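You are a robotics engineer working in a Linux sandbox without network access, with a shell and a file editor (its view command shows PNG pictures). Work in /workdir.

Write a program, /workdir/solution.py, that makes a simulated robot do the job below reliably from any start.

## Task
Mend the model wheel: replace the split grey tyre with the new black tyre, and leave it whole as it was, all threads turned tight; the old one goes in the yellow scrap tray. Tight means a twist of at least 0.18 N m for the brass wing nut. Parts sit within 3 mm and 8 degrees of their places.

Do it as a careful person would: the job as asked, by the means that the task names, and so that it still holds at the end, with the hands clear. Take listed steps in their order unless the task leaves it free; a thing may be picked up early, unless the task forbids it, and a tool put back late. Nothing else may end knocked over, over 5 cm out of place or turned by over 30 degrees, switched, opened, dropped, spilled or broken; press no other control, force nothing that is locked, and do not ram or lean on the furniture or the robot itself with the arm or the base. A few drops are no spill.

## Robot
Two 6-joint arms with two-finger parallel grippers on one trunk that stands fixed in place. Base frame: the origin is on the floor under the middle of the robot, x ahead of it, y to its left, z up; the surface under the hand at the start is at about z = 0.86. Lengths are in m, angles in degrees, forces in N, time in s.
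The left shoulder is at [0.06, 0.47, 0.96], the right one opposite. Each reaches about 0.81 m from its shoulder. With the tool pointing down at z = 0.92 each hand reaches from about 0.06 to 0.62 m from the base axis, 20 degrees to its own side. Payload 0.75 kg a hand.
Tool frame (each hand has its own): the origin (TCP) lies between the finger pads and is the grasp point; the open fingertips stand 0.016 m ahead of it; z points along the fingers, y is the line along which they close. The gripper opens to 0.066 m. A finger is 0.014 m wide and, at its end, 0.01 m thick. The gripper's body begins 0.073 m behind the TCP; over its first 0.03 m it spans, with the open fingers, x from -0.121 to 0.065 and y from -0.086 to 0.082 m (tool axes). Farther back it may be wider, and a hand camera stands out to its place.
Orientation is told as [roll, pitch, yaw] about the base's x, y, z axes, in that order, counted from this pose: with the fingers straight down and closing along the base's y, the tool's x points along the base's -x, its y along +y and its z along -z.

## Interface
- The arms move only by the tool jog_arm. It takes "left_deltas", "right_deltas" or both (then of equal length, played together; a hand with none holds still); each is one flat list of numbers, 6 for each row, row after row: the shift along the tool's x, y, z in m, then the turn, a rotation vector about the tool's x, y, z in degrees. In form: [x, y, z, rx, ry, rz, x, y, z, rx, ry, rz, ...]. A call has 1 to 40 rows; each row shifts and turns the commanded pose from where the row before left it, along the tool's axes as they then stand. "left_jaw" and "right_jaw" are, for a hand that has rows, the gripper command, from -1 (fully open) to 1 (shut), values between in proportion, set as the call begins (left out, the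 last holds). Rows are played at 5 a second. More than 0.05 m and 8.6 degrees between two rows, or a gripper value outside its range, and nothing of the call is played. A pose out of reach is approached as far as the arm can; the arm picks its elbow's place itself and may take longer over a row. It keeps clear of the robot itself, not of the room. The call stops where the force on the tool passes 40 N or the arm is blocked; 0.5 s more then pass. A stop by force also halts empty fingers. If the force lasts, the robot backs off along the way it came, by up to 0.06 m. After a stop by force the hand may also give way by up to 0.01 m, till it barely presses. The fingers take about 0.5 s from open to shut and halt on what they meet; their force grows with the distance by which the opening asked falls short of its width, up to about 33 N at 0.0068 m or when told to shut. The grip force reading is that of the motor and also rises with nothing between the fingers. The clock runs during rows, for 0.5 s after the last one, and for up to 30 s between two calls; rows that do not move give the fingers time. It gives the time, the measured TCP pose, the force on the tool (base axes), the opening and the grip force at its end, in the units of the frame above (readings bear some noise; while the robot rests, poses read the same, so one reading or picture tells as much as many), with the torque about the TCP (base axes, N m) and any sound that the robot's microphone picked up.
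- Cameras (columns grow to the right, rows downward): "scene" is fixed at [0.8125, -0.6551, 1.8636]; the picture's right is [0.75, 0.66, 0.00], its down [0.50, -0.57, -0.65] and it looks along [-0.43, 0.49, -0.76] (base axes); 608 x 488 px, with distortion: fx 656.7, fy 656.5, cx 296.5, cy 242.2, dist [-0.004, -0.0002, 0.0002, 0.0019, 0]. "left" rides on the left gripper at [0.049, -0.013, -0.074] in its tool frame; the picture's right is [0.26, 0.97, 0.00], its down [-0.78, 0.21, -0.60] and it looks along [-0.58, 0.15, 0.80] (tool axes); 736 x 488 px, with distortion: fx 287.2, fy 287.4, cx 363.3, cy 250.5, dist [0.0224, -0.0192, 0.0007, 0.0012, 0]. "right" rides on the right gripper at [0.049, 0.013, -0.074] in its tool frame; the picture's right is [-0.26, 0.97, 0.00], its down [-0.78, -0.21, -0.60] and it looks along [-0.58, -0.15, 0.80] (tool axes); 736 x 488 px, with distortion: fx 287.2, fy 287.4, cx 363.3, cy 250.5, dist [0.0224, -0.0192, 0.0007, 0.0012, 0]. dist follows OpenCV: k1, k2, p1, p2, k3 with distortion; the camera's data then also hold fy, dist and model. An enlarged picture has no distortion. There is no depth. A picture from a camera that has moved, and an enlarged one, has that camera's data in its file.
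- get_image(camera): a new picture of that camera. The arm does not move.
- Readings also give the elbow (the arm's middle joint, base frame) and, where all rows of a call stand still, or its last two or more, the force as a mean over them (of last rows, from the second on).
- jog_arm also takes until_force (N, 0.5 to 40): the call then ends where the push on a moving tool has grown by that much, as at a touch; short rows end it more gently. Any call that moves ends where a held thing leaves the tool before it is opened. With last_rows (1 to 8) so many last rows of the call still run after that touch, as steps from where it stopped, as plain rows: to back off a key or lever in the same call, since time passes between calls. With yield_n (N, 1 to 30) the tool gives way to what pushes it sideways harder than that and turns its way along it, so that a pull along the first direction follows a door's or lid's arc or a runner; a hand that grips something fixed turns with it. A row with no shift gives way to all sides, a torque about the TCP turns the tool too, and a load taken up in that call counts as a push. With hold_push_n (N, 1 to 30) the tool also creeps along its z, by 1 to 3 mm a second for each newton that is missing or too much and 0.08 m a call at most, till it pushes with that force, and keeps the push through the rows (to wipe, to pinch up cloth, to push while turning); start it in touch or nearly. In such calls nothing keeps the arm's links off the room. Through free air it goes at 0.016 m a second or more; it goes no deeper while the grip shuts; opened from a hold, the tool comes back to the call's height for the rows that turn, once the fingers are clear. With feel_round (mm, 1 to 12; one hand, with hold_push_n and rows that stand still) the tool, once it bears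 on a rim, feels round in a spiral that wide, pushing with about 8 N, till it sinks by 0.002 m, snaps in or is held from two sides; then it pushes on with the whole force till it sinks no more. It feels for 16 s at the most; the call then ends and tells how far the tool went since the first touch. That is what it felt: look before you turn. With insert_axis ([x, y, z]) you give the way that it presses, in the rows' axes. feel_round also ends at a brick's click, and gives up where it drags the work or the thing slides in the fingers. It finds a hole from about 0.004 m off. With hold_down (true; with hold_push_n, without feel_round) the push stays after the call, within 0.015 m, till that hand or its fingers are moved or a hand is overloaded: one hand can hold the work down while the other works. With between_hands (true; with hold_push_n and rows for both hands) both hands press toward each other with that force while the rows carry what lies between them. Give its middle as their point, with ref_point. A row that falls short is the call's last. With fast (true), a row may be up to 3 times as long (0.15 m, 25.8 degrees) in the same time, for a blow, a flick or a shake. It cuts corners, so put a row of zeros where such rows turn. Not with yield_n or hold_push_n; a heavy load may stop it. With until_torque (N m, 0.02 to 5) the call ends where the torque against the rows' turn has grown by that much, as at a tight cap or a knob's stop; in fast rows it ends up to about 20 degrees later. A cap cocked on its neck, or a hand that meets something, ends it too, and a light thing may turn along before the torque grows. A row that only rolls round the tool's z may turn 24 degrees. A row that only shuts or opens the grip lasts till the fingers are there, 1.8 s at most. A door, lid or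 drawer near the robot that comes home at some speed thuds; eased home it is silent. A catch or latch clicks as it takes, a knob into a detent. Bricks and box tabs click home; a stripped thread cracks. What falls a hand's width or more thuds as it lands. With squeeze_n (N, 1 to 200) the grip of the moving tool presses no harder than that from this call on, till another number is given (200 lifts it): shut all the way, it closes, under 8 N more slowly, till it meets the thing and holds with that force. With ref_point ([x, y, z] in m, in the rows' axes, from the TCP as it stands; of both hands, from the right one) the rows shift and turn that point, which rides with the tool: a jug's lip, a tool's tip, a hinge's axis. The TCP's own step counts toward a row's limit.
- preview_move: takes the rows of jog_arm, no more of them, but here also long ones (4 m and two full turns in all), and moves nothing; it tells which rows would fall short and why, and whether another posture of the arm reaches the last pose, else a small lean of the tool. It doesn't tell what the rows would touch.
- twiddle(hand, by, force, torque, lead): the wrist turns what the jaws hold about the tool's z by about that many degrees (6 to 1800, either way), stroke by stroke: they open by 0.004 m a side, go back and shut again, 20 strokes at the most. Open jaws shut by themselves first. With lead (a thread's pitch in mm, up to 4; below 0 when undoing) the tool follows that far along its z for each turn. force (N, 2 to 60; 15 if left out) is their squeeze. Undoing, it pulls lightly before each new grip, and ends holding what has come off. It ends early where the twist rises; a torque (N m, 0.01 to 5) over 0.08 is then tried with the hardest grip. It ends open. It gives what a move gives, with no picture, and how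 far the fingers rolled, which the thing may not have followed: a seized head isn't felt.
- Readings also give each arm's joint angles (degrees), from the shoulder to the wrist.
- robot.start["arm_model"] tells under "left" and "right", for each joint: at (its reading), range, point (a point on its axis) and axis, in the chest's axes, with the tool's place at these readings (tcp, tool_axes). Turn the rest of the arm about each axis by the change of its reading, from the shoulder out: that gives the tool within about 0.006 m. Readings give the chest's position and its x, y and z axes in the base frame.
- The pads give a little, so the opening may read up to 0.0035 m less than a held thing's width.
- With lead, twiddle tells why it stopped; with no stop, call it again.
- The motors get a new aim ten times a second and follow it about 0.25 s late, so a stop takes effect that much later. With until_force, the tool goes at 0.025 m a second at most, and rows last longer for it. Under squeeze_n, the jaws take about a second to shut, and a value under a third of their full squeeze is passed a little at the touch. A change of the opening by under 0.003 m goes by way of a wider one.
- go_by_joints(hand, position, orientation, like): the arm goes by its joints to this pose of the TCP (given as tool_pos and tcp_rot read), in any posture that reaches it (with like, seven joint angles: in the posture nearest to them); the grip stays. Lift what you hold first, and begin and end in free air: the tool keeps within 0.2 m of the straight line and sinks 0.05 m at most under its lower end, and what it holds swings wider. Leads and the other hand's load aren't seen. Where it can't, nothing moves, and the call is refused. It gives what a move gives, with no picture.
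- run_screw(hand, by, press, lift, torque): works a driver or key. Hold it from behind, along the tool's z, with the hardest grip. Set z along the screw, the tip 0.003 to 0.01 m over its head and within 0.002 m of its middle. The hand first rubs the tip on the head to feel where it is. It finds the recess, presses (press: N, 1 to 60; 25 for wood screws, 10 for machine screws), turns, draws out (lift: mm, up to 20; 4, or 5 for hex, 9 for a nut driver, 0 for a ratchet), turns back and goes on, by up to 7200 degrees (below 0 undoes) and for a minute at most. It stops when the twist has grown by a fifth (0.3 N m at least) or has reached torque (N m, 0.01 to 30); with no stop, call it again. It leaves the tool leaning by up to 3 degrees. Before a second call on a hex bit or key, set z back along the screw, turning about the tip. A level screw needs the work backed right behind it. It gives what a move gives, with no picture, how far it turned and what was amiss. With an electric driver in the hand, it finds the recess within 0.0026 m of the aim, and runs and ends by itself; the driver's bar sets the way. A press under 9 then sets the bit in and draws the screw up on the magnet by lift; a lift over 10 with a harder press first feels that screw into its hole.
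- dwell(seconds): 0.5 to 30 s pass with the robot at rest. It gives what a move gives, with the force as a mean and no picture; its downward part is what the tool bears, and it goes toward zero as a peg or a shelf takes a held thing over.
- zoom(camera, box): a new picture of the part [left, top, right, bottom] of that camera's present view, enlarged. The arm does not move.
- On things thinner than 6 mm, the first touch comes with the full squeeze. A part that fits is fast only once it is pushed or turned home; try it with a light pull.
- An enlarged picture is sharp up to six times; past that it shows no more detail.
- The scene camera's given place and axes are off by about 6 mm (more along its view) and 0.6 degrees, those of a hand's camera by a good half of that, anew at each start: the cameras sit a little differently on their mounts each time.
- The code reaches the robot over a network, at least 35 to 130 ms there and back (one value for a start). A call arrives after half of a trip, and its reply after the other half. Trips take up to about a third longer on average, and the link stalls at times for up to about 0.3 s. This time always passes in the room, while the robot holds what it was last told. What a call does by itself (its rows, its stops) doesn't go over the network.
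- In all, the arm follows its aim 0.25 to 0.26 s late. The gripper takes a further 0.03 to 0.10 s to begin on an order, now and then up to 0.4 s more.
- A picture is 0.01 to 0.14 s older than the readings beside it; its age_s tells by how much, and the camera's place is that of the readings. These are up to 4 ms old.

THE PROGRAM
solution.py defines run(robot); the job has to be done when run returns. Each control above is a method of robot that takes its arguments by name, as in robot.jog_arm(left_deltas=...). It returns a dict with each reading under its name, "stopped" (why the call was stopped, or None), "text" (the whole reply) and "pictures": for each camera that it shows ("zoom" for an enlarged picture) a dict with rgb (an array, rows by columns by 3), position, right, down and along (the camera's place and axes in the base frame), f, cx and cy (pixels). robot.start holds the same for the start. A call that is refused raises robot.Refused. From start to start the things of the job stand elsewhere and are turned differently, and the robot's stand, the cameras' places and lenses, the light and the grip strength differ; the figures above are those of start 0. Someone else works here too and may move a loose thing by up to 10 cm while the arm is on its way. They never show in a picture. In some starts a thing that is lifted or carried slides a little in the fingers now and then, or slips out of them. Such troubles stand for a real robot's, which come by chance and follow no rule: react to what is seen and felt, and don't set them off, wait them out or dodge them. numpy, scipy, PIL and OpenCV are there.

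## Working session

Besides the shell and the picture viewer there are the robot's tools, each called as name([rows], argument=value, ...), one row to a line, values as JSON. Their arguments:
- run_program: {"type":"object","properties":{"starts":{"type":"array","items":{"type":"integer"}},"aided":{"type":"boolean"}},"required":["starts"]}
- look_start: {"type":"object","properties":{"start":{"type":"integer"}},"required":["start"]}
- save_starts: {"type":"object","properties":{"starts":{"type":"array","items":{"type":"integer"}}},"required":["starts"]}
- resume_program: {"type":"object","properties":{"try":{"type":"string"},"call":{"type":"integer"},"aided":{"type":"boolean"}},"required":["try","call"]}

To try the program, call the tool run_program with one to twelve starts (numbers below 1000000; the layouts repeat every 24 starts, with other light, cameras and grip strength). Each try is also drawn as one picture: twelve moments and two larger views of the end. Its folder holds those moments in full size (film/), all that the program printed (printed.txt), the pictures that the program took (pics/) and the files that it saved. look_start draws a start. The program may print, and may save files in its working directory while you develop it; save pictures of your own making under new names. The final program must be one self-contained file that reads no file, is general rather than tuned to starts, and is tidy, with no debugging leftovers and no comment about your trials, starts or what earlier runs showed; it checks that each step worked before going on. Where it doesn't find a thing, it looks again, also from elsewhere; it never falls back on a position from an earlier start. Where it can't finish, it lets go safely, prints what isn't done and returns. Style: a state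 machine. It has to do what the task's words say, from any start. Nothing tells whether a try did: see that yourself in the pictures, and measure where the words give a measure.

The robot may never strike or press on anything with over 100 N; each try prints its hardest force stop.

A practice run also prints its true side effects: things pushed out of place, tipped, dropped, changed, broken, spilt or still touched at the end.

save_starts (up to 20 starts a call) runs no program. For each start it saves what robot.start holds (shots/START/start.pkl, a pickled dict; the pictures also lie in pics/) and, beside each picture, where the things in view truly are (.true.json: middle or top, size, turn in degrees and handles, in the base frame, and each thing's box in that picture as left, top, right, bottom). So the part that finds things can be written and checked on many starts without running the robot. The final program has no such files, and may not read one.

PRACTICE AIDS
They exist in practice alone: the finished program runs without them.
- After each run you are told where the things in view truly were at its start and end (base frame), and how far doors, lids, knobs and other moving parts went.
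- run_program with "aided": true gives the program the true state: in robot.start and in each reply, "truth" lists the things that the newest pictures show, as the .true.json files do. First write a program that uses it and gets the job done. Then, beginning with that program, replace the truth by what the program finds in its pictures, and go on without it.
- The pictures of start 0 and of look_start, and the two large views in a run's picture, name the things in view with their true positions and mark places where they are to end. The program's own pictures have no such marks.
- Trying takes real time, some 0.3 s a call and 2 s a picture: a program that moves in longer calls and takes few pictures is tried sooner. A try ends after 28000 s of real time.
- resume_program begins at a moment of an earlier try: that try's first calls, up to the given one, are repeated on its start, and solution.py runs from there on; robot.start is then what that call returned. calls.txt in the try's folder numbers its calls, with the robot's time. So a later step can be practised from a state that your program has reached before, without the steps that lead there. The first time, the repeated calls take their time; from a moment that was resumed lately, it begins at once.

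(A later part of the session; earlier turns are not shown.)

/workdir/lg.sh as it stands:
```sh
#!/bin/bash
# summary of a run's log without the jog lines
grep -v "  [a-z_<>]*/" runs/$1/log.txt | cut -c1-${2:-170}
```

run_program(starts=[0,4,7,12,18,21], aided=true)

```text
start 0: the program ran to its end; ended at 1081 s after 731 calls; force stops 0; side effects: cw nut on the floor; picture: runs/033_start0/film.png
truly, at the start (base frame, m): new black tyre middle [0.509, -0.176, 0.872], turned 136.0 degrees; red bead ring middle [0.4, -0.17, 0.922], turned -90.0 degrees; brass wing nut middle [0.4, -0.17, 0.935], turned -90.0 degrees; split grey tyre middle [0.4, -0.17, 0.906], turned -90.0 degrees; yellow scrap tray top [0.395, 0.01, 0.864], turned -81.0 degrees; yellow scrap tray middle [0.395, 0.01, 0.872], turned -81.0 degrees; failed grey print with shifted layers middle [0.556, -0.269, 0.867], turned 164.0 degrees; right catch of the spare battery middle [0.597, -0.15, 0.919], slid to -0.0 (shut 0.0, open 0.003); battery charger plug middle [0.65, 0.048, 0.96], turned 0.0 degrees; spare drill battery middle [0.63, -0.15, 0.918], turned 0.0 degrees; battery charger middle [0.63, -0.17, 0.884], turned 0.0 degrees; battery charger cord middle [0.625, -0.01, 0.874]; left catch of the spare battery middle [0.664, -0.15, 0.919], slid to -0.0 (shut 0.0, open 0.003); wooden backing block middle [0.65, -0.39, 0.879], turned 94.0 degrees
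truly, at the end (base frame, m): new black tyre middle [0.509, -0.176, 0.872], turned 136.0 degrees; red bead ring middle [0.324, -0.102, 0.88], turned -95.0 degrees; brass wing nut middle [0.37, -0.189, 0.006], turned -118.0 degrees; split grey tyre middle [0.4, -0.17, 0.906], turned -56.0 degrees; yellow scrap tray top [0.395, 0.01, 0.864], turned -81.0 degrees; silver wheel rim middle [0.4, -0.17, 0.911], turned -57.0 degrees; yellow scrap tray middle [0.395, 0.01, 0.872], turned -81.0 degrees; failed grey print with shifted layers middle [0.556, -0.269, 0.867], turned 164.0 degrees; spare drill battery middle [0.63, -0.15, 0.918], turned 0.0 degrees; battery charger middle [0.63, -0.17, 0.884], turned 0.0 degrees; battery charger cord middle [0.625, -0.01, 0.874]; left catch of the spare battery middle [0.664, -0.15, 0.919], slid to -0.0 (shut 0.0, open 0.003); battery charger plug middle [0.65, 0.048, 0.96], turned 0.0 degrees; wooden backing block middle [0.65, -0.39, 0.879], turned 94.0 degrees; failed green print with shifted layers middle [0.765, -0.108, 0.864], turned 90.0 degrees; failed purple print with shifted layers middle [0.776, -0.062, 0.866], turned 127.0 degrees
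truly, parts that move: right catch of the spare battery slides from 0 (shut) to 3 (open) mm: -0 at the start, -0 to -0 on the way, -0 at the end; left catch of the spare battery slides from 0 (shut) to 3 (open) mm: -0 at the start, -0 to -0 on the way, -0 at the end
  in hand after 30 calls, tilt 1
wing nut call 226 lies (array([-70., -33., 866.]), 128)
  mishap: stopped in row 4 (right hand): the held thing left the tool; the commanded pose is now the
  mishap: the wing nut is not to be found
  mishap: the wing nut is not to be found
  mishap: the wing nut is not to be found
FAILED gave up
  in hand after 31 calls, tilt 1
bead ring call 576 lies (array([ 168., -281.,  864.]), 180)
  mishap: the bead ring is not seen in the hand
  mishap: the bead ring is not as it should be
  mishap: the bead ring is not as it should be
  mishap: the bead ring is not as it should be
FAILED gave up

start 4: the program ran to its end; ended at 1167 s after 721 calls; force stops 0; side effects: none; picture: runs/033_start4/film.png
truly, at the start (base frame, m): new black tyre middle [0.332, -0.074, 0.872], turned 77.0 degrees; red bead ring middle [0.4, -0.07, 0.922], turned -90.0 degrees; brass wing nut middle [0.4, -0.07, 0.935], turned -90.0 degrees; split grey tyre middle [0.4, -0.07, 0.906], turned -90.0 degrees; yellow scrap tray top [0.403, 0.079, 0.864], turned -65.0 degrees; yellow scrap tray middle [0.403, 0.079, 0.872], turned -65.0 degrees; failed grey print with shifted layers middle [0.556, -0.169, 0.867], turned 164.0 degrees; right catch of the spare battery middle [0.596, -0.05, 0.919], slid to -0.0 (shut 0.0, open 0.003); battery charger plug middle [0.65, 0.148, 0.96], turned 0.0 degrees; battery charger cord middle [0.625, 0.09, 0.874]; spare drill battery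 middle [0.63, -0.05, 0.918], turned 0.0 degrees; battery charger middle [0.63, -0.07, 0.884], turned 0.0 degrees
truly, at the end (base frame, m): new black tyre middle [0.332, -0.074, 0.872], turned 77.0 degrees; red bead ring middle [0.368, -0.041, 0.87], turned -62.0 degrees; brass wing nut middle [0.506, -0.109, 0.869], turned 158.0 degrees; split grey tyre middle [0.4, -0.069, 0.906], turned -56.0 degrees; yellow scrap tray top [0.403, 0.079, 0.864], turned -65.0 degrees; silver wheel rim middle [0.4, -0.07, 0.911], turned -57.0 degrees; yellow scrap tray middle [0.403, 0.079, 0.872], turned -65.0 degrees; right catch of the spare battery middle [0.596, -0.05, 0.919], slid to -0.0 (shut 0.0, open 0.003); failed grey print with shifted layers middle [0.556, -0.169, 0.867], turned 164.0 degrees; spare drill battery middle [0.63, -0.05, 0.918], turned 0.0 degrees; battery charger middle [0.63, -0.07, 0.884], turned 0.0 degrees; battery charger cord middle [0.625, 0.09, 0.874]; battery charger plug middle [0.65, 0.148, 0.96], turned 0.0 degrees; wooden backing block middle [0.65, -0.29, 0.879], turned 94.0 degrees; failed green print with shifted layers middle [0.765, -0.008, 0.864], turned 90.0 degrees; failed purple print with shifted layers middle [0.776, 0.038, 0.866], turned 127.0 degrees
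truly, parts that move: right catch of the spare battery slides from 0 (shut) to 3 (open) mm: -0 at the start, -0 to -0 on the way, -0 at the end
  in hand after 32 calls, tilt 2
wing nut call 240 lies (array([106., -39., 869.]), 180)
  mishap: the wing nut is not to be found
  mishap: the wing nut is not to be found
  mishap: the wing nut is not to be found
  mishap: the wing nut is not to be found
FAILED gave up
  in hand after 27 calls, tilt 2
bead ring call 602 lies (array([ 22., -60., 864.]), 0)
  in hand after 65 calls, tilt 2
bead ring call 674 lies (array([-32.,  29., 870.]), 180)
  mishap: no hand can get at the bead ring
  mishap: no hand can get at the bead ring
  mishap: no hand can get at the bead ring
  mishap: no hand can get at the bead ring
FAILED gave up

start 7: the program ran to its end; ended at 1182 s after 1051 calls; force stops 0; side effects: cw ring on the floor; picture: runs/033_start7/film.png
truly, at the start (base frame, m): new black tyre middle [0.346, 0.041, 0.872], turned -160.0 degrees; red bead ring middle [0.45, 0.08, 0.922], turned -90.0 degrees; brass wing nut middle [0.45, 0.08, 0.935], turned -90.0 degrees; split grey tyre middle [0.45, 0.08, 0.906], turned -90.0 degrees; yellow scrap tray top [0.428, 0.236, 0.864], turned -115.0 degrees; yellow scrap tray middle [0.428, 0.236, 0.872], turned -115.0 degrees; battery charger plug middle [0.7, 0.298, 0.96], turned 0.0 degrees; right catch of the spare battery middle [0.646, 0.1, 0.919], slid to -0.0 (shut 0.0, open 0.003); failed grey print with shifted layers middle [0.606, -0.019, 0.867], turned 164.0 degrees; battery charger cord middle [0.675, 0.24, 0.874]; spare drill battery middle [0.68, 0.1, 0.918], turned 0.0 degrees
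truly, at the end (base frame, m): new black tyre middle [0.346, 0.041, 0.872], turned -160.0 degrees; red bead ring middle [0.979, 0.06, 0.021], turned -3.0 degrees; brass wing nut middle [0.35, 0.172, 0.868], turned -21.0 degrees; split grey tyre middle [0.45, 0.081, 0.906], turned -59.0 degrees; yellow scrap tray top [0.428, 0.236, 0.864], turned -115.0 degrees; yellow scrap tray middle [0.428, 0.236, 0.872], turned -115.0 degrees; silver wheel rim middle [0.45, 0.08, 0.911], turned -57.0 degrees; white USB test lamp middle [0.647, -0.369, 0.864], turned 105.0 degrees; battery charger plug middle [0.7, 0.298, 0.96], turned 0.0 degrees
truly, parts that move: right catch of the spare battery slides from 0 (shut) to 3 (open) mm: -0 at the start, -0 to -0 on the way, -0 at the end
  in hand after 32 calls, tilt 1
wing nut call 248 lies (array([-67., -15., 867.]), 90)
  in hand after 187 calls, tilt 2
wing nut call 442 lies (array([-61., -56., 867.]), 90)
  in hand after 179 calls, tilt 1
  in hand after 27 calls, tilt 2
bead ring call 747 lies (array([-59.,  18., 864.]), 180)
  mishap: the bead ring is not to be found
  mishap: the bead ring is not to be found
  mishap: the bead ring is not to be found
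  mishap: the bead ring is not to be found
FAILED gave up

start 12: the program ran to its end; ended at 1598 s after 1431 calls; force stops 0; side effects: none; picture: runs/033_start12/film.png
truly, at the start (base frame, m): new black tyre middle [0.449, 0.06, 0.872], turned 147.0 degrees; red bead ring middle [0.45, 0.13, 0.922], turned -90.0 degrees; brass wing nut middle [0.45, 0.13, 0.935], turned -90.0 degrees; split grey tyre middle [0.45, 0.13, 0.906], turned -90.0 degrees; yellow scrap tray top [0.467, 0.291, 0.864], turned -116.0 degrees; yellow scrap tray middle [0.467, 0.291, 0.872], turned -116.0 degrees; battery charger plug middle [0.7, 0.348, 0.96], turned 0.0 degrees; battery charger cord middle [0.675, 0.29, 0.874]; spare drill battery middle [0.68, 0.15, 0.918], turned 0.0 degrees; left catch of the spare battery middle [0.714, 0.15, 0.919], slid to -0.0 (shut 0.0, open 0.003); battery charger middle [0.68, 0.13, 0.884], turned 0.0 degrees
truly, at the end (base frame, m): new black tyre middle [0.449, 0.06, 0.872], turned 147.0 degrees; red bead ring middle [0.348, 0.033, 0.864], turned 111.0 degrees; brass wing nut middle [0.371, 0.214, 0.868], turned -40.0 degrees; split grey tyre middle [0.45, 0.13, 0.906], turned -58.0 degrees; yellow scrap tray top [0.467, 0.291, 0.864], turned -116.0 degrees; silver wheel rim middle [0.45, 0.13, 0.911], turned -57.0 degrees; failed grey print with shifted layers middle [0.606, 0.031, 0.867], turned 164.0 degrees; yellow scrap tray middle [0.467, 0.291, 0.872], turned -116.0 degrees; battery charger middle [0.68, 0.13, 0.884], turned 0.0 degrees; spare drill battery middle [0.68, 0.15, 0.918], turned 0.0 degrees; wooden backing block middle [0.7, -0.09, 0.879], turned 94.0 degrees; left catch of the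 spare battery middle [0.714, 0.15, 0.919], slid to -0.0 (shut 0.0, open 0.003); battery charger cord middle [0.675, 0.29, 0.874]; white USB test lamp middle [0.647, -0.319, 0.864], turned 105.0 degrees; battery charger plug middle [0.7, 0.348, 0.96], turned 0.0 degrees
truly, parts that move: left catch of the spare battery slides from 0 (shut) to 3 (open) mm: -0 at the start, -0 to -0 on the way, -0 at the end; right catch of the spare battery slides from 0 (shut) to 3 (open) mm: -0 at the start, -0 to -0 on the way, -0 at the end
  in hand after 29 calls, tilt 1
wing nut call 238 lies (array([-40.,  82., 867.]), 90)
  mishap: the wing nut is not well in the hand
  mishap: the wing nut is not as it should be
  in hand after 223 calls, tilt 2
wing nut call 468 lies (array([-20.,  72., 867.]), 90)
  in hand after 216 calls, tilt 1
  in hand after 28 calls, tilt 1
bead ring call 803 lies (array([-55.,  43., 867.]), 171)
FAILED the bead ring cannot be taken squarely

start 18: the program ran to its end; ended at 1585 s after 1391 calls; force stops 0; side effects: spare battery is still touched; picture: runs/033_start18/film.png
truly, at the start (base frame, m): new black tyre middle [0.427, 0.035, 0.872], turned 33.0 degrees; red bead ring middle [0.4, 0.13, 0.922], turned -90.0 degrees; brass wing nut middle [0.4, 0.13, 0.935], turned -90.0 degrees; split grey tyre middle [0.4, 0.13, 0.906], turned -90.0 degrees; yellow scrap tray top [0.379, 0.256, 0.864], turned -88.0 degrees; yellow scrap tray middle [0.379, 0.256, 0.872], turned -88.0 degrees; right catch of the spare battery middle [0.596, 0.15, 0.919], slid to -0.0 (shut 0.0, open 0.003); failed grey print with shifted layers middle [0.556, 0.031, 0.867], turned 164.0 degrees; battery charger plug middle [0.65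, 0.348, 0.96], turned 0.0 degrees; spare drill battery middle [0.63, 0.15, 0.918], turned 0.0 degrees; battery charger cord middle [0.625, 0.29, 0.874]; battery charger middle [0.63, 0.13, 0.884], turned 0.0 degrees; wooden backing block middle [0.65, -0.09, 0.879], turned 94.0 degrees
truly, at the end (base frame, m): new black tyre middle [0.428, 0.035, 0.872], turned 32.0 degrees; red bead ring middle [0.477, 0.174, 0.864], turned -33.0 degrees; brass wing nut middle [0.331, 0.064, 0.868], turned 120.0 degrees; split grey tyre middle [0.4, 0.13, 0.906], turned -56.0 degrees; yellow scrap tray top [0.378, 0.265, 0.864], turned -84.0 degrees; silver wheel rim middle [0.4, 0.13, 0.911], turned -56.0 degrees; right catch of the spare battery middle [0.597, 0.15, 0.919], slid to -0.0 (shut 0.0, open 0.003); yellow scrap tray middle [0.378, 0.265, 0.872], turned -84.0 degrees; spare drill battery middle [0.63, 0.15, 0.918], turned 0.0 degrees; battery charger middle [0.63, 0.13, 0.884], turned 0.0 degrees; failed grey print with shifted layers middle [0.556, 0.031, 0.867], turned 164.0 degrees; battery charger cord middle [0.625, 0.29, 0.874]; battery charger plug middle [0.65, 0.348, 0.96], turned 0.0 degrees; failed green print with shifted layers middle [0.765, 0.192, 0.864], turned 90.0 degrees; failed purple print with shifted layers middle [0.776, 0.238, 0.866], turned 127.0 degrees; wooden backing block middle [0.65, -0.09, 0.879], turned 94.0 degrees
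truly, parts that move: right catch of the spare battery slides from 0 (shut) to 3 (open) mm: -0 at the start, -0 to -0 on the way, -0 at the end
  in hand after 32 calls, tilt 1
wing nut call 219 lies (array([-21., -95., 867.]), 90)
  mishap: the wing nut is not well in the hand
  mishap: the wing nut is not as it should be
  mishap: the wing nut is not well in the hand
  mishap: the wing nut is not well in the hand
FAILED gave up
  in hand after 25 calls, tilt 1
bead ring call 569 lies (array([-17.,  95., 868.]), 180)
  mishap: the bead ring is not as it should be
  in hand after 375 calls, tilt 2
bead ring call 951 lies (array([  8.,  45., 868.]), 12)
  in hand after 52 calls, tilt 12
bead ring call 1010 lies (array([-25.,  25., 870.]), 180)
  mishap: the fingers do not get down to the bead ring
  mishap: the fingers do not get down to the bead ring
  mishap: the fingers do not get down to the bead ring
  mishap: the fingers do not get down to the bead ring
FAILED gave up

start 21: the program ran to its end; ended at 898 s after 679 calls; force stops 0; side effects: none; picture: runs/033_start21/film.png
truly, at the start (base frame, m): new black tyre middle [0.322, 0.032, 0.872], turned -43.0 degrees; red bead ring middle [0.4, 0.03, 0.922], turned -90.0 degrees; brass wing nut middle [0.4, 0.03, 0.935], turned -90.0 degrees; split grey tyre middle [0.4, 0.03, 0.906], turned -90.0 degrees; yellow scrap tray top [0.407, 0.186, 0.864], turned -125.0 degrees; yellow scrap tray middle [0.407, 0.186, 0.872], turned -125.0 degrees; battery charger plug middle [0.65, 0.248, 0.96], turned 0.0 degrees; failed grey print with shifted layers middle [0.556, -0.069, 0.867], turned 164.0 degrees; battery charger cord middle [0.625, 0.19, 0.874]; right catch of the spare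 battery middle [0.596, 0.05, 0.919], slid to -0.0 (shut 0.0, open 0.003); spare drill battery middle [0.63, 0.05, 0.918], turned 0.0 degrees; battery charger middle [0.63, 0.03, 0.884], turned 0.0 degrees
truly, at the end (base frame, m): new black tyre middle [0.32, 0.033, 0.872], turned -42.0 degrees; red bead ring middle [0.486, 0.092, 0.864], turned 9.0 degrees; brass wing nut middle [0.35, 0.011, 0.868], turned 82.0 degrees; split grey tyre middle [0.4, 0.03, 0.906], turned -57.0 degrees; yellow scrap tray top [0.407, 0.186, 0.864], turned -125.0 degrees; right catch of the spare battery middle [0.596, 0.05, 0.919], slid to -0.0 (shut 0.0, open 0.003); yellow scrap tray middle [0.407, 0.186, 0.872], turned -125.0 degrees; spare drill battery middle [0.63, 0.05, 0.918], turned 0.0 degrees; battery charger middle [0.63, 0.03, 0.884], turned 0.0 degrees; battery charger cord middle [0.625, 0.19, 0.874]; failed grey print with shifted layers middle [0.556, -0.069, 0.867], turned 164.0 degrees; battery charger plug middle [0.65, 0.248, 0.96], turned 0.0 degrees; failed green print with shifted layers middle [0.765, 0.092, 0.864], turned 90.0 degrees; failed purple print with shifted layers middle [0.776, 0.138, 0.866], turned 127.0 degrees; wooden backing block middle [0.65, -0.19, 0.879], turned 94.0 degrees; sanding block middle [0.8, -0.02, 0.875], turned 170.0 degrees
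truly, parts that move: right catch of the spare battery slides from 0 (shut) to 3 (open) mm: -0 at the start, -0 to -0 on the way, -0 at the end
  in hand after 37 calls, tilt 1
wing nut call 236 lies (array([-47., -21., 871.]), 32)
  mishap: no hand can get at the wing nut
  mishap: no hand can get at the wing nut
  mishap: no hand can get at the wing nut
  mishap: no hand can get at the wing nut
FAILED gave up
  in hand after 27 calls, tilt 1
bead ring call 468 lies (array([-60.,  49., 864.]), 0)
  in hand after 61 calls, tilt 2
bead ring call 536 lies (array([-35., -58., 864.]), 0)
  in hand after 57 calls, tilt 2
bead ring call 600 lies (array([ 90.,   0., 864.]), 0)
  in hand after 56 calls, tilt 1
```

```bash
cd /workdir && for s in 0 7; do echo "=== $s"; ./lg.sh 033_start$s 165 | awk '/FORCED DROP/{f=1} f' | grep -v "locate.*m=0\.[012]\|^  \|Traceb\|spot \[\|== " | cut -d' ' -f1-30 | sed 's/brass wing //; s/red bead //' | head -64; done
```

```text
=== 0
#222 FORCED DROP wing nut [-29.7 -18.1 980. ]
#234 SEE33 locate nut [-70.3 -33.  855.2] tilt 125.5 yaw -19 m=0.65 | true [-70.  -33.  857.6] tilt 128 yaw -19.0
#237 grasp wing nut right  roll 26.9 lean [-39.8 -21.3] cost 122.7
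#242 SEE34 spot nut [-68.2 -30.5 857.7] tilt 126.4 yaw -21 m=0.32 | true [-70.  -33.  857.6] tilt 128 yaw -19.0
#242 grasp wing nut right  roll 25.0 lean [-40.5 -20. ] cost 127.2
#289 SEE35 in_hand nut [-73.7 -35.6 879. ] tilt 128.5 yaw -13 m=0.65 | true [-75.  -37.  878.6] tilt 127 yaw -14.0
#289 held wing nut [-4.5  2.5 15.5] [54.6 -9.7] -99.1
#295 MISHAP stopped in row 4 (right hand): the held thing left the tool; the commanded pose is now the measured one
#316 SEE41 locate nut [ 50.2 128.3 862.6] tilt 56.9 yaw -169 m=0.31 | true [-30.  -19.   -2.4] tilt 128 yaw -118.0
#337 SEE50 locate nut [ 50.2 128.4 862.4] tilt 56.9 yaw -169 m=0.30 | true [-30.  -19.   -2.4] tilt 128 yaw -118.0
#350 SEE55 locate nut [ 52.2 125.1 867.8] tilt 56.8 yaw -173 m=0.31 | true [-30.  -19.   -2.4] tilt 128 yaw -118.0
#357 MISHAP the wing nut is not to be found
#377 SEE68 locate nut [ 49.7 128.6 861.8] tilt 57.1 yaw -174 m=0.30 | true [-30.  -19.   -2.4] tilt 128 yaw -118.0
#398 SEE77 locate nut [ 50.2 128.3 862.6] tilt 56.9 yaw -169 m=0.33 | true [-30.  -19.   -2.4] tilt 128 yaw -118.0
#411 SEE82 locate nut [ 50.3 128.4 862.4] tilt 57.0 yaw -169 m=0.33 | true [-30.  -19.   -2.4] tilt 128 yaw -118.0
#418 MISHAP the wing nut is not to be found
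#438 SEE95 locate nut [ 50.2 128.4 862.4] tilt 56.9 yaw -169 m=0.34 | true [-30.  -19.   -2.4] tilt 128 yaw -118.0
#459 SEE104 locate nut [ 52.2 124.9 868.2] tilt 56.7 yaw -169 m=0.34 | true [-30.  -19.   -2.4] tilt 128 yaw -118.0
#472 SEE109 locate nut [ 50.2 128.4 862.5] tilt 56.9 yaw -169 m=0.33 | true [-30.  -19.   -2.4] tilt 128 yaw -118.0
#479 MISHAP the wing nut is not to be found
#484 grasp bead ring right  roll 4.5 lean [-0. -0.] cost 3.5
#489 SEE117 spot ring [  0.4   0.3 918.1] tilt 0.1 yaw 0 m=0.69 | true [  0.    1.  918.1] tilt
#489 grasp bead ring right  roll 4.5 lean [-0. -0.] cost 3.9
#522 SEE118 in_hand ring [-28.5 -99.2 902.3] tilt 7.4 yaw -14 m=0.80 | true [-30.  -98.  902.1] tilt 7 yaw -70.0
#522 held bead ring [ 0.1 -0.3 18.9] [-0.432 -0.415] -135.1
#536 let go bead ring tilt 0.8299
#538 SEE119 spot ring [-31.4 -98.7 859.9] tilt 0.3 yaw -12 m=0.78 | true [-32.  -98.  860.1] tilt 0 yaw -71.0
#541 grasp bead ring right  roll -1.8831 lean [-0. -0.] cost 0.3687
#545 SEE120 spot ring [-31.4 -98.4 859.8] tilt 0.3 yaw -13 m=0.78 | true [-32.  -98.  860.1] tilt 0 yaw -71.0
#545 grasp bead ring right  roll -1.9131 lean [-0. -0.] cost 0.3815
#569 SEE121 in_hand ring [ -33.2 -100.   875.8] tilt 0.9 yaw -13 m=0.79 | true [-34.  -99.  876.1] tilt 1 yaw -71.0
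#569 held bead ring [ 1.1 -0.3 16.4] [-1.4 -0.1] -137.4
#572 FORCED DROP bead ring [ -4.4 -46.  980. ]
#604 SEE126 locate ring [ 170.7 -280.8  859.4] tilt 0.9 yaw -1 m=0.76 | true [ 168.  -281.   860.1] tilt 180 yaw 92.0
#607 grasp bead ring right  roll -31.2 lean [-3.4  2.1] cost 22.2
#612 SEE127 spot ring [ 169.1 -281.2  859.6] tilt 0.2 yaw 0 m=0.81 | true [ 168.  -281.   860.1] tilt 180 yaw 92.0
#612 grasp bead ring right  roll -46.2 lean [-30.9  32.9] cost 158.0
#615 SEE128 spot ring [ 169.2 -280.7  860. ] tilt 179.5 yaw -1 m=0.76 | true [ 168.  -281.   860.1] tilt 180 yaw 92.0
#615 grasp bead ring right  roll -46.2 lean [-30.9  33. ] cost 140.3
#634 SEE129 in_hand ring [ 187.6 -323.5  881.4] tilt 159.4 yaw 1 m=0.05 | true [ 164.  -282.   885.1] tilt 179 yaw 91.0
#634 MISHAP the bead ring is not seen in the hand
#654 let go bead ring tilt 86.8
#669 SEE132 locate ring [-74.2  64.2 873.9] tilt 90.3 yaw 85 m=0.71 | true [-76.   68.  876.1] tilt 90 yaw -95.0
#672 grasp bead ring right  roll -58.5 lean [ 10.6 -16.5] cost 106.5
#677 SEE133 spot ring [-77.3  66.2 881.2] tilt 89.5 yaw 85 m=0.00 | true [-76.   68.  876.1] tilt 90 yaw -95.0
#677 MISHAP the bead ring is not as it should be
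#693 SEE136 locate ring [-74.1  64.1 874.1] tilt 90.2 yaw 85 m=0.71 | true [-76.   68.  876.1] tilt 90 yaw -95.0
#696 grasp bead ring right  roll -58.5 lean [ 10.6 -16.5] cost 106.6
#701 SEE137 spot ring [-77.2  66.1 881.5] tilt 89.5 yaw 85 m=0.00 | true [-76.   68.  876.1] tilt 90 yaw -95.0
#701 MISHAP the bead ring is not as it should be
#717 SEE140 locate ring [-73.6  63.6 874.8] tilt 89.8 yaw -95 m=0.71 | true [-76.   68.  876.1] tilt 90 yaw -95.0
#720 grasp bead ring right  roll -57.4 lean [-23.2  38.7] cost 75.1
#725 SEE141 spot ring [-76.9  68.2 876.7] tilt 90.8 yaw -96 m=0.77 | true [-76.   68.  876.1] tilt 90 yaw -95.0
#725 grasp bead ring right  roll -60.1 lean [ 10.1 -16.8] cost 134.7
#731 SEE142 spot ring [-76.9  68.6 879.4] tilt 88.3 yaw -95 m=0.00 | true [-76.   68.  876.1] tilt 90 yaw -95.0
#731 MISHAP the bead ring is not as it should be
<run_path>.Failed: gave up

=== 7
#244 FORCED DROP wing nut [-55. -53. 980.]
#256 SEE35 locate nut [-67.1 -15.  857.8] tilt 88.5 yaw -37 m=0.40 | true [-67.  -15.  858.6] tilt 90 yaw -38.0
#259 grasp wing nut left loose roll 80.3 lean [0.6 3.9] cost 40.0
#264 SEE36 spot nut [-66.1 -15.5 856.9] tilt 92.6 yaw -38 m=0.32 | true [-67.  -15.  858.6] tilt 90 yaw -38.0
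#264 grasp wing nut left loose roll 80.2 lean [0.6 3.9] cost 40.4
#331 let go wing nut tilt 0.9034
#351 SEE42 locate nut [-87.2  62.8 854.3] tilt 87.8 yaw -112 m=0.62 | true [-85.   62.  858.6] tilt 90 yaw -114.0
#354 grasp wing nut left  roll 24.4 lean [-40.7 -19.5] cost 78.5
#359 SEE43 spot nut [-82.4  58.9 859.3] tilt 90.9 yaw -116 m=0.65 | true [-85.   62.  858.6] tilt 90 yaw -114.0
#359 grasp wing nut left  roll 20.2 lean [-42.1 -16.3] cost 87.2
#382 SEE44 in_hand nut [-83.6  64.7 878.8] tilt 90.6 yaw -117 m=0.69 | true [-87.   68.  877.6] tilt 89 yaw -115.0
#382 held wing nut [-6.4  0.5 22.5] [35.3  0.5] -102.6
#390 SEE45 in_hand nut [-80.1  62.2 903.6] tilt 4.1 yaw 105 m=0.74 | true [-81.   64.  904.6] tilt 6 yaw 105.0
#390 held wing nut [-5.9  0.4 21.7] [35.2  0.1] -103.0
#404 let go wing nut tilt 1.5465
#406 SEE46 spot nut [-83.5  61.3 857.4] tilt 2.3 yaw 107 m=0.72 | true [-84.   63.  859.6] tilt 0 yaw 107.0
#409 grasp wing nut left  roll -26.4 lean [ 3.6 -1.8] cost 9.4
#415 SEE47 spot nut [-83.4  61.3 857.8] tilt 1.8 yaw 107 m=0.60 | true [-84.   63.  859.6] tilt 0 yaw 107.0
#415 grasp wing nut left  roll -26.4 lean [ 3.6 -1.8] cost 8.3
#435 SEE48 in_hand nut [-86.7  64.4 884.3] tilt 3.1 yaw 107 m=0.77 | true [-87.   66.  884.6] tilt 2 yaw 107.0
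#435 held wing nut [ 1.1  0.  17.5] [1.3 0.7] -0.0793
#438 FORCED DROP wing nut [-55.  -27.5 980. ]
#450 SEE50 locate nut [-61.2 -56.8 856.2] tilt 87.7 yaw -33 m=0.57 | true [-61.  -56.  858.6] tilt 90 yaw 146.0
#453 grasp wing nut left loose roll 37.6 lean [-0. -0.] cost 33.4
#458 SEE51 spot nut [-58.9 -56.2 855.1] tilt 96.1 yaw -35 m=0.33 | true [-61.  -56.  858.6] tilt 90 yaw 146.0
#458 grasp wing nut left loose roll 37.4 lean [-3.1 -2.5] cost 39.1
#523 let go wing nut tilt 0.875
#543 SEE57 locate nut [-84.9  62.5 862.1] tilt 88.8 yaw -41 m=0.54 | true [-86.   61.  858.6] tilt 90 yaw 138.0
#546 grasp wing nut left  roll -85.8 lean [  3.5 -30.2] cost 91.3
#551 SEE58 spot nut [-86.5  60.7 859.2] tilt 93.3 yaw -41 m=0.45 | true [-86.   61.  858.6] tilt 90 yaw 138.0
#551 grasp wing nut left  roll -85.4 lean [  3.7 -30.1] cost 95.9
#570 SEE59 in_hand nut [-87.3  62.5 884.2] tilt 93.6 yaw -42 m=0.53 | true [-87.   63.  883.6] tilt 90 yaw 138.0
#570 held wing nut [ 9.6 -0.5 18.5] [-50.    1.4] 78.1
#578 SEE60 in_hand nut [-56.5  58.6 907.1] tilt 1.1 yaw 89 m=0.35 | true [-79.   63.  906.6] tilt 3 yaw -91.0
#578 held wing nut [-0.6  4.2 38.5] [-49.2  -2.2] 84.4
#589 let go wing nut tilt 4.5
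#591 SEE61 spot nut [-102.    69.5  860.8] tilt 1.3 yaw 88 m=0.72 | true [-104.    72.   859.6] tilt 0
#594 grasp wing nut left  roll -44.6 lean [-0. -0.] cost 27.5
#600 SEE62 spot nut [-103.4   69.9  859. ] tilt 2.2 yaw 87 m=0.68 | true [-104.    72.   859.6] tilt 0
#600 grasp wing nut left  roll -45.2 lean [-0. -0.] cost 28.6
#621 SEE63 in_hand nut [-105.7   73.   885.8] tilt 2.3 yaw 87 m=0.78 | true [-106.    74.   885.6] tilt 1
#621 held wing nut [ 0.1 -0.  17.4] [-1.9  0.7] 0.1728
#629 SEE64 in_hand nut [-79.9  60.6 904.5] tilt 5.6 yaw 149 m=0.76 | true [-81.   62.  904.6] tilt 7 yaw -31.0
#629 held wing nut [ 0.1 -0.  17.5] [-2.3  0.9] 0.2316
#643 let go wing nut tilt 1.0541
#645 SEE65 spot nut [-83.8  64.3 859.2] tilt 2.1 yaw 149 m=0.71 | true [-84.   65.  859.6] tilt 0 yaw -31.0
#648 grasp bead ring left  roll -0.3262 lean [-0. -0.] cost 3.3
#654 SEE66 spot ring [  0.4  -0.2 918.4] tilt 0.2 yaw -0 m=0.73 | true [  1.    0.  918.1] tilt 0
#654 grasp bead ring left  roll -0.341 lean [-0. -0.] cost 3.4
#694 SEE67 in_hand ring [ 76.1  79.3 904.6] tilt 4.7 yaw 13 m=0.83 | true [ 76.   80.  905.1] tilt 5 yaw -53.0
#694 held bead ring [ 0.1 -0.1 16.4] [-0.07   0.484] 135.1
#711 let go bead ring tilt 0.9433
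#713 SEE68 spot ring [ 72.   81.8 860.1] tilt 0.5 yaw 12 m=0.85 | true [ 72.   82.  860.1] tilt 0 yaw -53.0
#716 grasp bead ring left  roll -86.8 lean [-0. -0.] cost 4.9
#722 SEE69 spot ring [ 72.1  81.8 860.2] tilt 0.9 yaw 12 m=0.82 | true [ 72.   82.  860.1] tilt 0 yaw -53.0
#722 grasp bead ring left  roll -86.8 lean [-0. -0.] cost 5.2
#740 SEE70 in_hand ring [ 68.2  84.  881.7] tilt 1.7 yaw 8 m=0.81 | true [ 68.   84.  882.1] tilt 2 yaw -53.0
#740 held bead ring [-0.4 -0.  16.3] [-0.348  0.207] 52.2
#743 FORCED DROP bead ring [-28.5  22.3 980. ]
#755 SEE72 locate ring [-59.3  18.1 861. ] tilt 2.3 yaw -0 m=0.86 | true [-59.   18.  860.1] tilt 180 yaw 171.0
#758 grasp bead ring left  roll 33.0 lean [6.7 4.3] cost 53.3
#763 SEE73 spot ring [-59.2  17.5 860.8] tilt 0.9 yaw 2 m=0.81 | true [-59.   18.  860.1] tilt 180 yaw 171.0
#763 grasp bead ring left  roll 78.1 lean [ -6.6 -33. ] cost 218.6
#768 SEE74 spot ring [-59.   17.  860.7] tilt 179.7 yaw 2 m=0.76 | true [-59.   18.  860.1] tilt 180 yaw 171.0
```

```bash
cd /workdir && for s in 12 18; do echo "=== $s"; ./lg.sh 033_start$s 165 | awk '/FORCED DROP bead/{f=1} f' | grep -v "locate.*m=0\.[012]\|^  \|Traceb\|spot \[\|== \|held\|in_hand" | cut -d' ' -f1-30 | sed 's/brass wing //; s/red bead //' | head -58; done
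```

```text
=== 12
#799 FORCED DROP bead ring [-11.3  31.4 980. ]
#811 SEE91 locate ring [-54.9  42.8 862.9] tilt 4.2 yaw -0 m=0.70 | true [-55.   43.  863.1] tilt 171 yaw 119.0
#814 grasp bead ring left  roll 11.3 lean [-0. -0.] cost 8.8
#819 SEE92 spot ring [-54.8  41.8 864.3] tilt 7.4 yaw 3 m=0.71 | true [-55.   43.  863.1] tilt 171 yaw 119.0
#819 grasp bead ring left  roll 11.4 lean [3.9 0.8] cost 176.6
#883 let go bead ring tilt 118.8
#896 SEE97 locate ring [ 83.4  42.  866.9] tilt 1.9 yaw 1 m=0.83 | true [ 83.   42.  860.1] tilt 180 yaw 14.0
#899 grasp bead ring left  roll 17.0 lean [-0. -0.] cost 2.8
#904 SEE98 spot ring [ 82.2  44.3 860.1] tilt 0.7 yaw 1 m=0.74 | true [ 83.   42.  860.1] tilt 180 yaw 14.0
#904 grasp bead ring left  roll 16.9 lean [7.6 2.3] cost 177.9
#970 let go bead ring tilt 120.8
#983 SEE103 locate ring [ 87.6  44.2 866.8] tilt 1.9 yaw 0 m=0.83 | true [ 87.   45.  860.1] tilt 180 yaw -109.0
#986 grasp bead ring left  roll 1.5784 lean [-0. -0.] cost 1.9818
#991 SEE104 spot ring [ 86.8  46.7 860.2] tilt 0.8 yaw -0 m=0.77 | true [ 87.   45.  860.1] tilt 180 yaw -109.0
#991 grasp bead ring left  roll -13.6 lean [-19.    4.6] cost 172.6
#996 SEE105 spot ring [ 87.   46.3 861. ] tilt 178.4 yaw 2 m=0.80 | true [ 87.   45.  860.1] tilt 180 yaw
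#996 grasp bead ring left  roll -13.6 lean [-19.    4.6] cost 163.1
#1057 let go bead ring tilt 117.3
#1066 SEE109 locate ring [-74.3 -49.5 859.9] tilt 2.4 yaw -0 m=0.78 | true [-75.  -49.  860.1] tilt 180 yaw 122.0
#1069 grasp bead ring left  roll 50.7 lean [-0. -0.] cost 5.0
#1074 SEE110 spot ring [-73.8 -50.6 860.6] tilt 0.5 yaw 0 m=0.79 | true [-75.  -49.  860.1] tilt 180 yaw 122.0
#1074 grasp bead ring left  roll 50.7 lean [-21.1 -26.3] cost 166.0
#1079 SEE111 spot ring [-73.9 -50.9 861.3] tilt 179.1 yaw 0 m=0.71 | true [-75.  -49.  860.1] tilt 180 yaw 122.0
#1079 grasp bead ring left  roll 50.8 lean [-21.1 -26.3] cost 153.1
#1145 let go bead ring tilt 102.6
#1154 SEE115 locate ring [-61.4 -72.4 860.1] tilt 2.2 yaw -0 m=0.77 | true [-62.  -72.  860.1] tilt 180 yaw -26.0
#1157 grasp bead ring left  roll 51.2 lean [-0. -0.] cost 4.8
#1162 SEE116 spot ring [-60.3 -73.1 860.5] tilt 0.5 yaw 0 m=0.79 | true [-62.  -72.  860.1] tilt 180 yaw -26.0
#1162 grasp bead ring left  roll 51.1 lean [-20.9 -26.4] cost 166.0
#1168 SEE117 spot ring [-60.  -73.8 860.8] tilt 179.3 yaw 0 m=0.71 | true [-62.  -72.  860.1] tilt 180 yaw -26.0
#1168 grasp bead ring left  roll 51.2 lean [-20.9 -26.4] cost 154.2
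#1234 let go bead ring tilt 101.1
#1243 SEE121 locate ring [-61.5 -78.9 860.1] tilt 2.2 yaw -0 m=0.78 | true [-62.  -79.  860.1] tilt 180 yaw -167.0
#1246 grasp bead ring left  roll 51.6 lean [-0. -0.] cost 4.8
#1251 SEE122 spot ring [-61.  -80.4 860.1] tilt 0.4 yaw 0 m=0.81 | true [-62.  -79.  860.1] tilt 180 yaw -167.0
#1251 grasp bead ring left  roll 51.7 lean [-20.7 -26.6] cost 166.0
#1254 SEE123 spot ring [-61.1 -80.9 861.5] tilt 178.9 yaw 0 m=0.72 | true [-62.  -79.  860.1] tilt 180 yaw -167.0
#1254 grasp bead ring left  roll 51.7 lean [-20.6 -26.6] cost 153.4
#1298 let go bead ring tilt 104.5
#1307 SEE127 locate ring [ -97.9 -105.9  859.1] tilt 1.6 yaw -0 m=0.82 | true [ -98.  -105.   860.1] tilt 180 yaw -148.0
#1310 grasp bead ring left  roll 11.5 lean [-0. -0.] cost 2.2
#1315 SEE128 spot ring [ -96.7 -107.1  860.5] tilt 2.2 yaw 0 m=0.81 | true [ -98.  -105.   860.1] tilt 180 yaw -148.0
#1315 grasp bead ring left  roll 11.4 lean [-19.2  -3.9] cost 169.4
#1318 SEE129 spot ring [ -96.7 -107.5  861. ] tilt 179.0 yaw -1 m=0.78 | true [ -98.  -105.   860.1] tilt 180 yaw -148.0
#1318 grasp bead ring left  roll 11.5 lean [-19.2  -3.9] cost 163.6
#1367 let go bead ring tilt 117.0
#1376 SEE133 locate ring [-67.2 -75.3 859.7] tilt 2.3 yaw -0 m=0.79 | true [-68.  -75.  860.1] tilt 180 yaw 93.0
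#1379 grasp bead ring left  roll 51.8 lean [-0. -0.] cost 4.9
#1384 SEE134 spot ring [-66.4 -76.7 860.1] tilt 0.4 yaw 0 m=0.78 | true [-68.  -75.  860.1] tilt 180 yaw 93.0
#1384 grasp bead ring left  roll 51.9 lean [-20.6 -26.7] cost 166.0
#1387 SEE135 spot ring [-66.9 -77.  861.2] tilt 179.0 yaw 0 m=0.72 | true [-68.  -75.  860.1] tilt 180 yaw 93.0
#1387 grasp bead ring left  roll 52.0 lean [-20.5 -26.7] cost 153.4
#1431 let go bead ring tilt 102.8
<run_path>.Failed: the bead ring cannot be taken squarely

=== 18
#565 FORCED DROP bead ring [-16.1  92.5 980. ]
#577 SEE83 locate ring [-16.1  95.  863.6] tilt 1.1 yaw 0 m=0.72 | true [-17.   95.  864.1] tilt 180 yaw -39.0
#580 grasp bead ring left  roll -52.1 lean [-0. -0.] cost 27.7
#585 SEE84 spot ring [-15.6  95.3 864.6] tilt 2.4 yaw -0 m=0.78 | true [-17.   95.  864.1] tilt 180 yaw -39.0
#585 grasp bead ring left  roll -52.2 lean [-20.3  26.9] cost 190.0
#588 SEE85 spot ring [ -3.5 119.1 867.2] tilt 176.2 yaw 0 m=0.24 | true [ -6.  123.  864.1] tilt 180 yaw -39.0
#588 MISHAP the bead ring is not as it should be
#600 SEE87 locate ring [ -4.5 123.7 864.2] tilt 1.9 yaw -1 m=0.77 | true [ -6.  123.  864.1] tilt 180 yaw -39.0
#603 grasp bead ring left  roll 3.5 lean [-0. -0.] cost 26.1
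#608 SEE88 spot ring [ -3.9 123.7 865. ] tilt 2.1 yaw -2 m=0.82 | true [ -6.  123.  864.1] tilt 180 yaw -39.0
#608 grasp bead ring left  roll 18.4 lean [-25.5  -8.6] cost 191.5
#611 SEE89 spot ring [ -4.2 124.2 865. ] tilt 179.0 yaw -7 m=0.77 | true [ -6.  123.  864.1] tilt 180 yaw -39.0
#611 grasp bead ring left  roll 18.4 lean [-25.5  -8.6] cost 181.6
#652 let go bead ring tilt 111.3
#661 SEE93 locate ring [ -62.7 -128.7  861. ] tilt 2.0 yaw 0 m=0.50 | true [ -62.  -130.   860.1] tilt 180 yaw 173.0
#664 grasp bead ring left  roll -14.8 lean [-0. -0.] cost 2.7
#669 SEE94 spot ring [ -64.4 -128.7  859.3] tilt 0.7 yaw 0 m=0.80 | true [ -62.  -130.   860.1] tilt 180 yaw 173.0
#669 grasp bead ring left  roll -14.6 lean [-29.4   7.7] cost 165.6
#672 SEE95 spot ring [ -64.1 -128.5  859.6] tilt 179.0 yaw 1 m=0.76 | true [ -62.  -130.   860.1] tilt 180 yaw 173.0
#672 grasp bead ring left  roll -14.7 lean [-29.4   7.8] cost 154.2
#719 let go bead ring tilt 107.0
#728 SEE99 locate ring [ -61.2 -127.4  861.3] tilt 2.1 yaw 0 m=0.44 | true [ -61.  -129.   860.1] tilt 180 yaw 80.0
#731 grasp bead ring left  roll -15.0 lean [-0. -0.] cost 2.8
#736 SEE100 spot ring [ -62.9 -127.7  859.2] tilt 0.8 yaw 0 m=0.80 | true [ -61.  -129.   860.1] tilt 180 yaw 80.0
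#736 grasp bead ring left  roll -14.8 lean [-29.3   7.8] cost 165.5
#739 SEE101 spot ring [ -62.8 -127.   859.7] tilt 179.0 yaw -1 m=0.77 | true [ -61.  -129.   860.1] tilt 180 yaw 80.0
#739 grasp bead ring left  roll -14.9 lean [-29.3   7.9] cost 154.1
#782 let go bead ring tilt 106.6
#791 SEE105 locate ring [ -57.  -128.8  861.7] tilt 2.1 yaw -0 m=0.35 | true [ -57.  -131.   860.1] tilt 180 yaw -5.0
#795 SEE106 locate ring [ -57.2 -131.   859.1] tilt 1.0 yaw 0 m=0.80 | true [ -57.  -131.   860.1] tilt 180 yaw -5.0
#798 grasp bead ring left  roll -60.2 lean [-0. -0.] cost 4.0
#803 SEE107 spot ring [ -58.7 -129.7  859. ] tilt 0.8 yaw 1 m=0.78 | true [ -57.  -131.   860.1] tilt 180 yaw -5.0
#803 grasp bead ring left  roll -75.1 lean [  8.1 -29.3] cost 171.0
#806 SEE108 spot ring [ -57.7 -129.9  858.9] tilt 178.5 yaw 2 m=0.83 | true [ -57.  -131.   860.1] tilt 180 yaw -5.0
#806 grasp bead ring left  roll -75.2 lean [  8.  -29.3] cost 158.0
#848 let go bead ring tilt 92.1
#857 SEE112 locate ring [ -74.2 -128.1  875.6] tilt 89.8 yaw 53 m=0.70 | true [ -73.  -128.   877.1] tilt 90 yaw 53.0
#860 grasp bead ring left  roll 24.2 lean [7.3 3.2] cost 84.5
#865 SEE113 spot ring [ -75.1 -126.8  875.1] tilt 90.8 yaw 53 m=0.35 | true [ -73.  -128.   877.1] tilt 90 yaw 53.0
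#865 grasp bead ring left  roll 24.0 lean [10.9  4.8] cost 83.7
#917 let go bead ring tilt 23.9
#919 SEE116 spot ring [ 90.7  55.  861.4] tilt 1.1 yaw -17 m=0.77 | true [ 89.   56.  860.1] tilt 0 yaw -65.0
#922 grasp bead ring left  roll -41.0 lean [-0. -0.] cost 5.5
#928 SEE117 spot ring [ 90.5  54.5 860.9] tilt 0.6 yaw -17 m=0.78 | true [ 89.   56.  860.1] tilt 0 yaw -65.0
#928 grasp bead ring left  roll -40.9 lean [-0. -0.] cost 3.6
#947 FORCED DROP bead ring [ 20.2  34.3 980. ]
#959 SEE120 locate ring [  9.1  45.  863.5] tilt 13.7 yaw 167 m=0.63 | true [  8.   45.  864.1] tilt 12
#962 grasp bead ring left loose roll -49.0 lean [-7.8  9. ] cost 59.6
#967 SEE121 spot ring [  9.1  45.1 865.7] tilt 9.4 yaw 168 m=0.58 | true [  8.   45.  864.1] tilt 12 yaw
#967 grasp bead ring left  roll -49.6 lean [-5.1  6.1] cost 49.2
#1006 FORCED DROP bead ring [-31.8  35.  980. ]
#1018 SEE124 locate ring [-24.2  25.3 867.2] tilt 7.0 yaw -165 m=0.60 | true [-25.   25.  866.1] tilt 180 yaw -120.0
#1021 grasp bead ring left loose roll 0.744 lean [-15.8  -0.2] cost 48.9
#1026 SEE125 spot ring [-24.5  26.  866. ] tilt 0.1 yaw -164 m=0.72 | true [-25.   25.  866.1] tilt 180 yaw -120.0
#1026 grasp bead ring left loose roll 0.6835 lean [-15.8  -0.2] cost 45.8
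#1078 let go bead ring tilt 1.6145
#1087 SEE127 locate ring [ 98.  110.6 860.6] tilt 1.2 yaw 0 m=0.77 
#1090 grasp bead ring left  roll -1.8912 lean [-0. -0.] cost 1.3082
```

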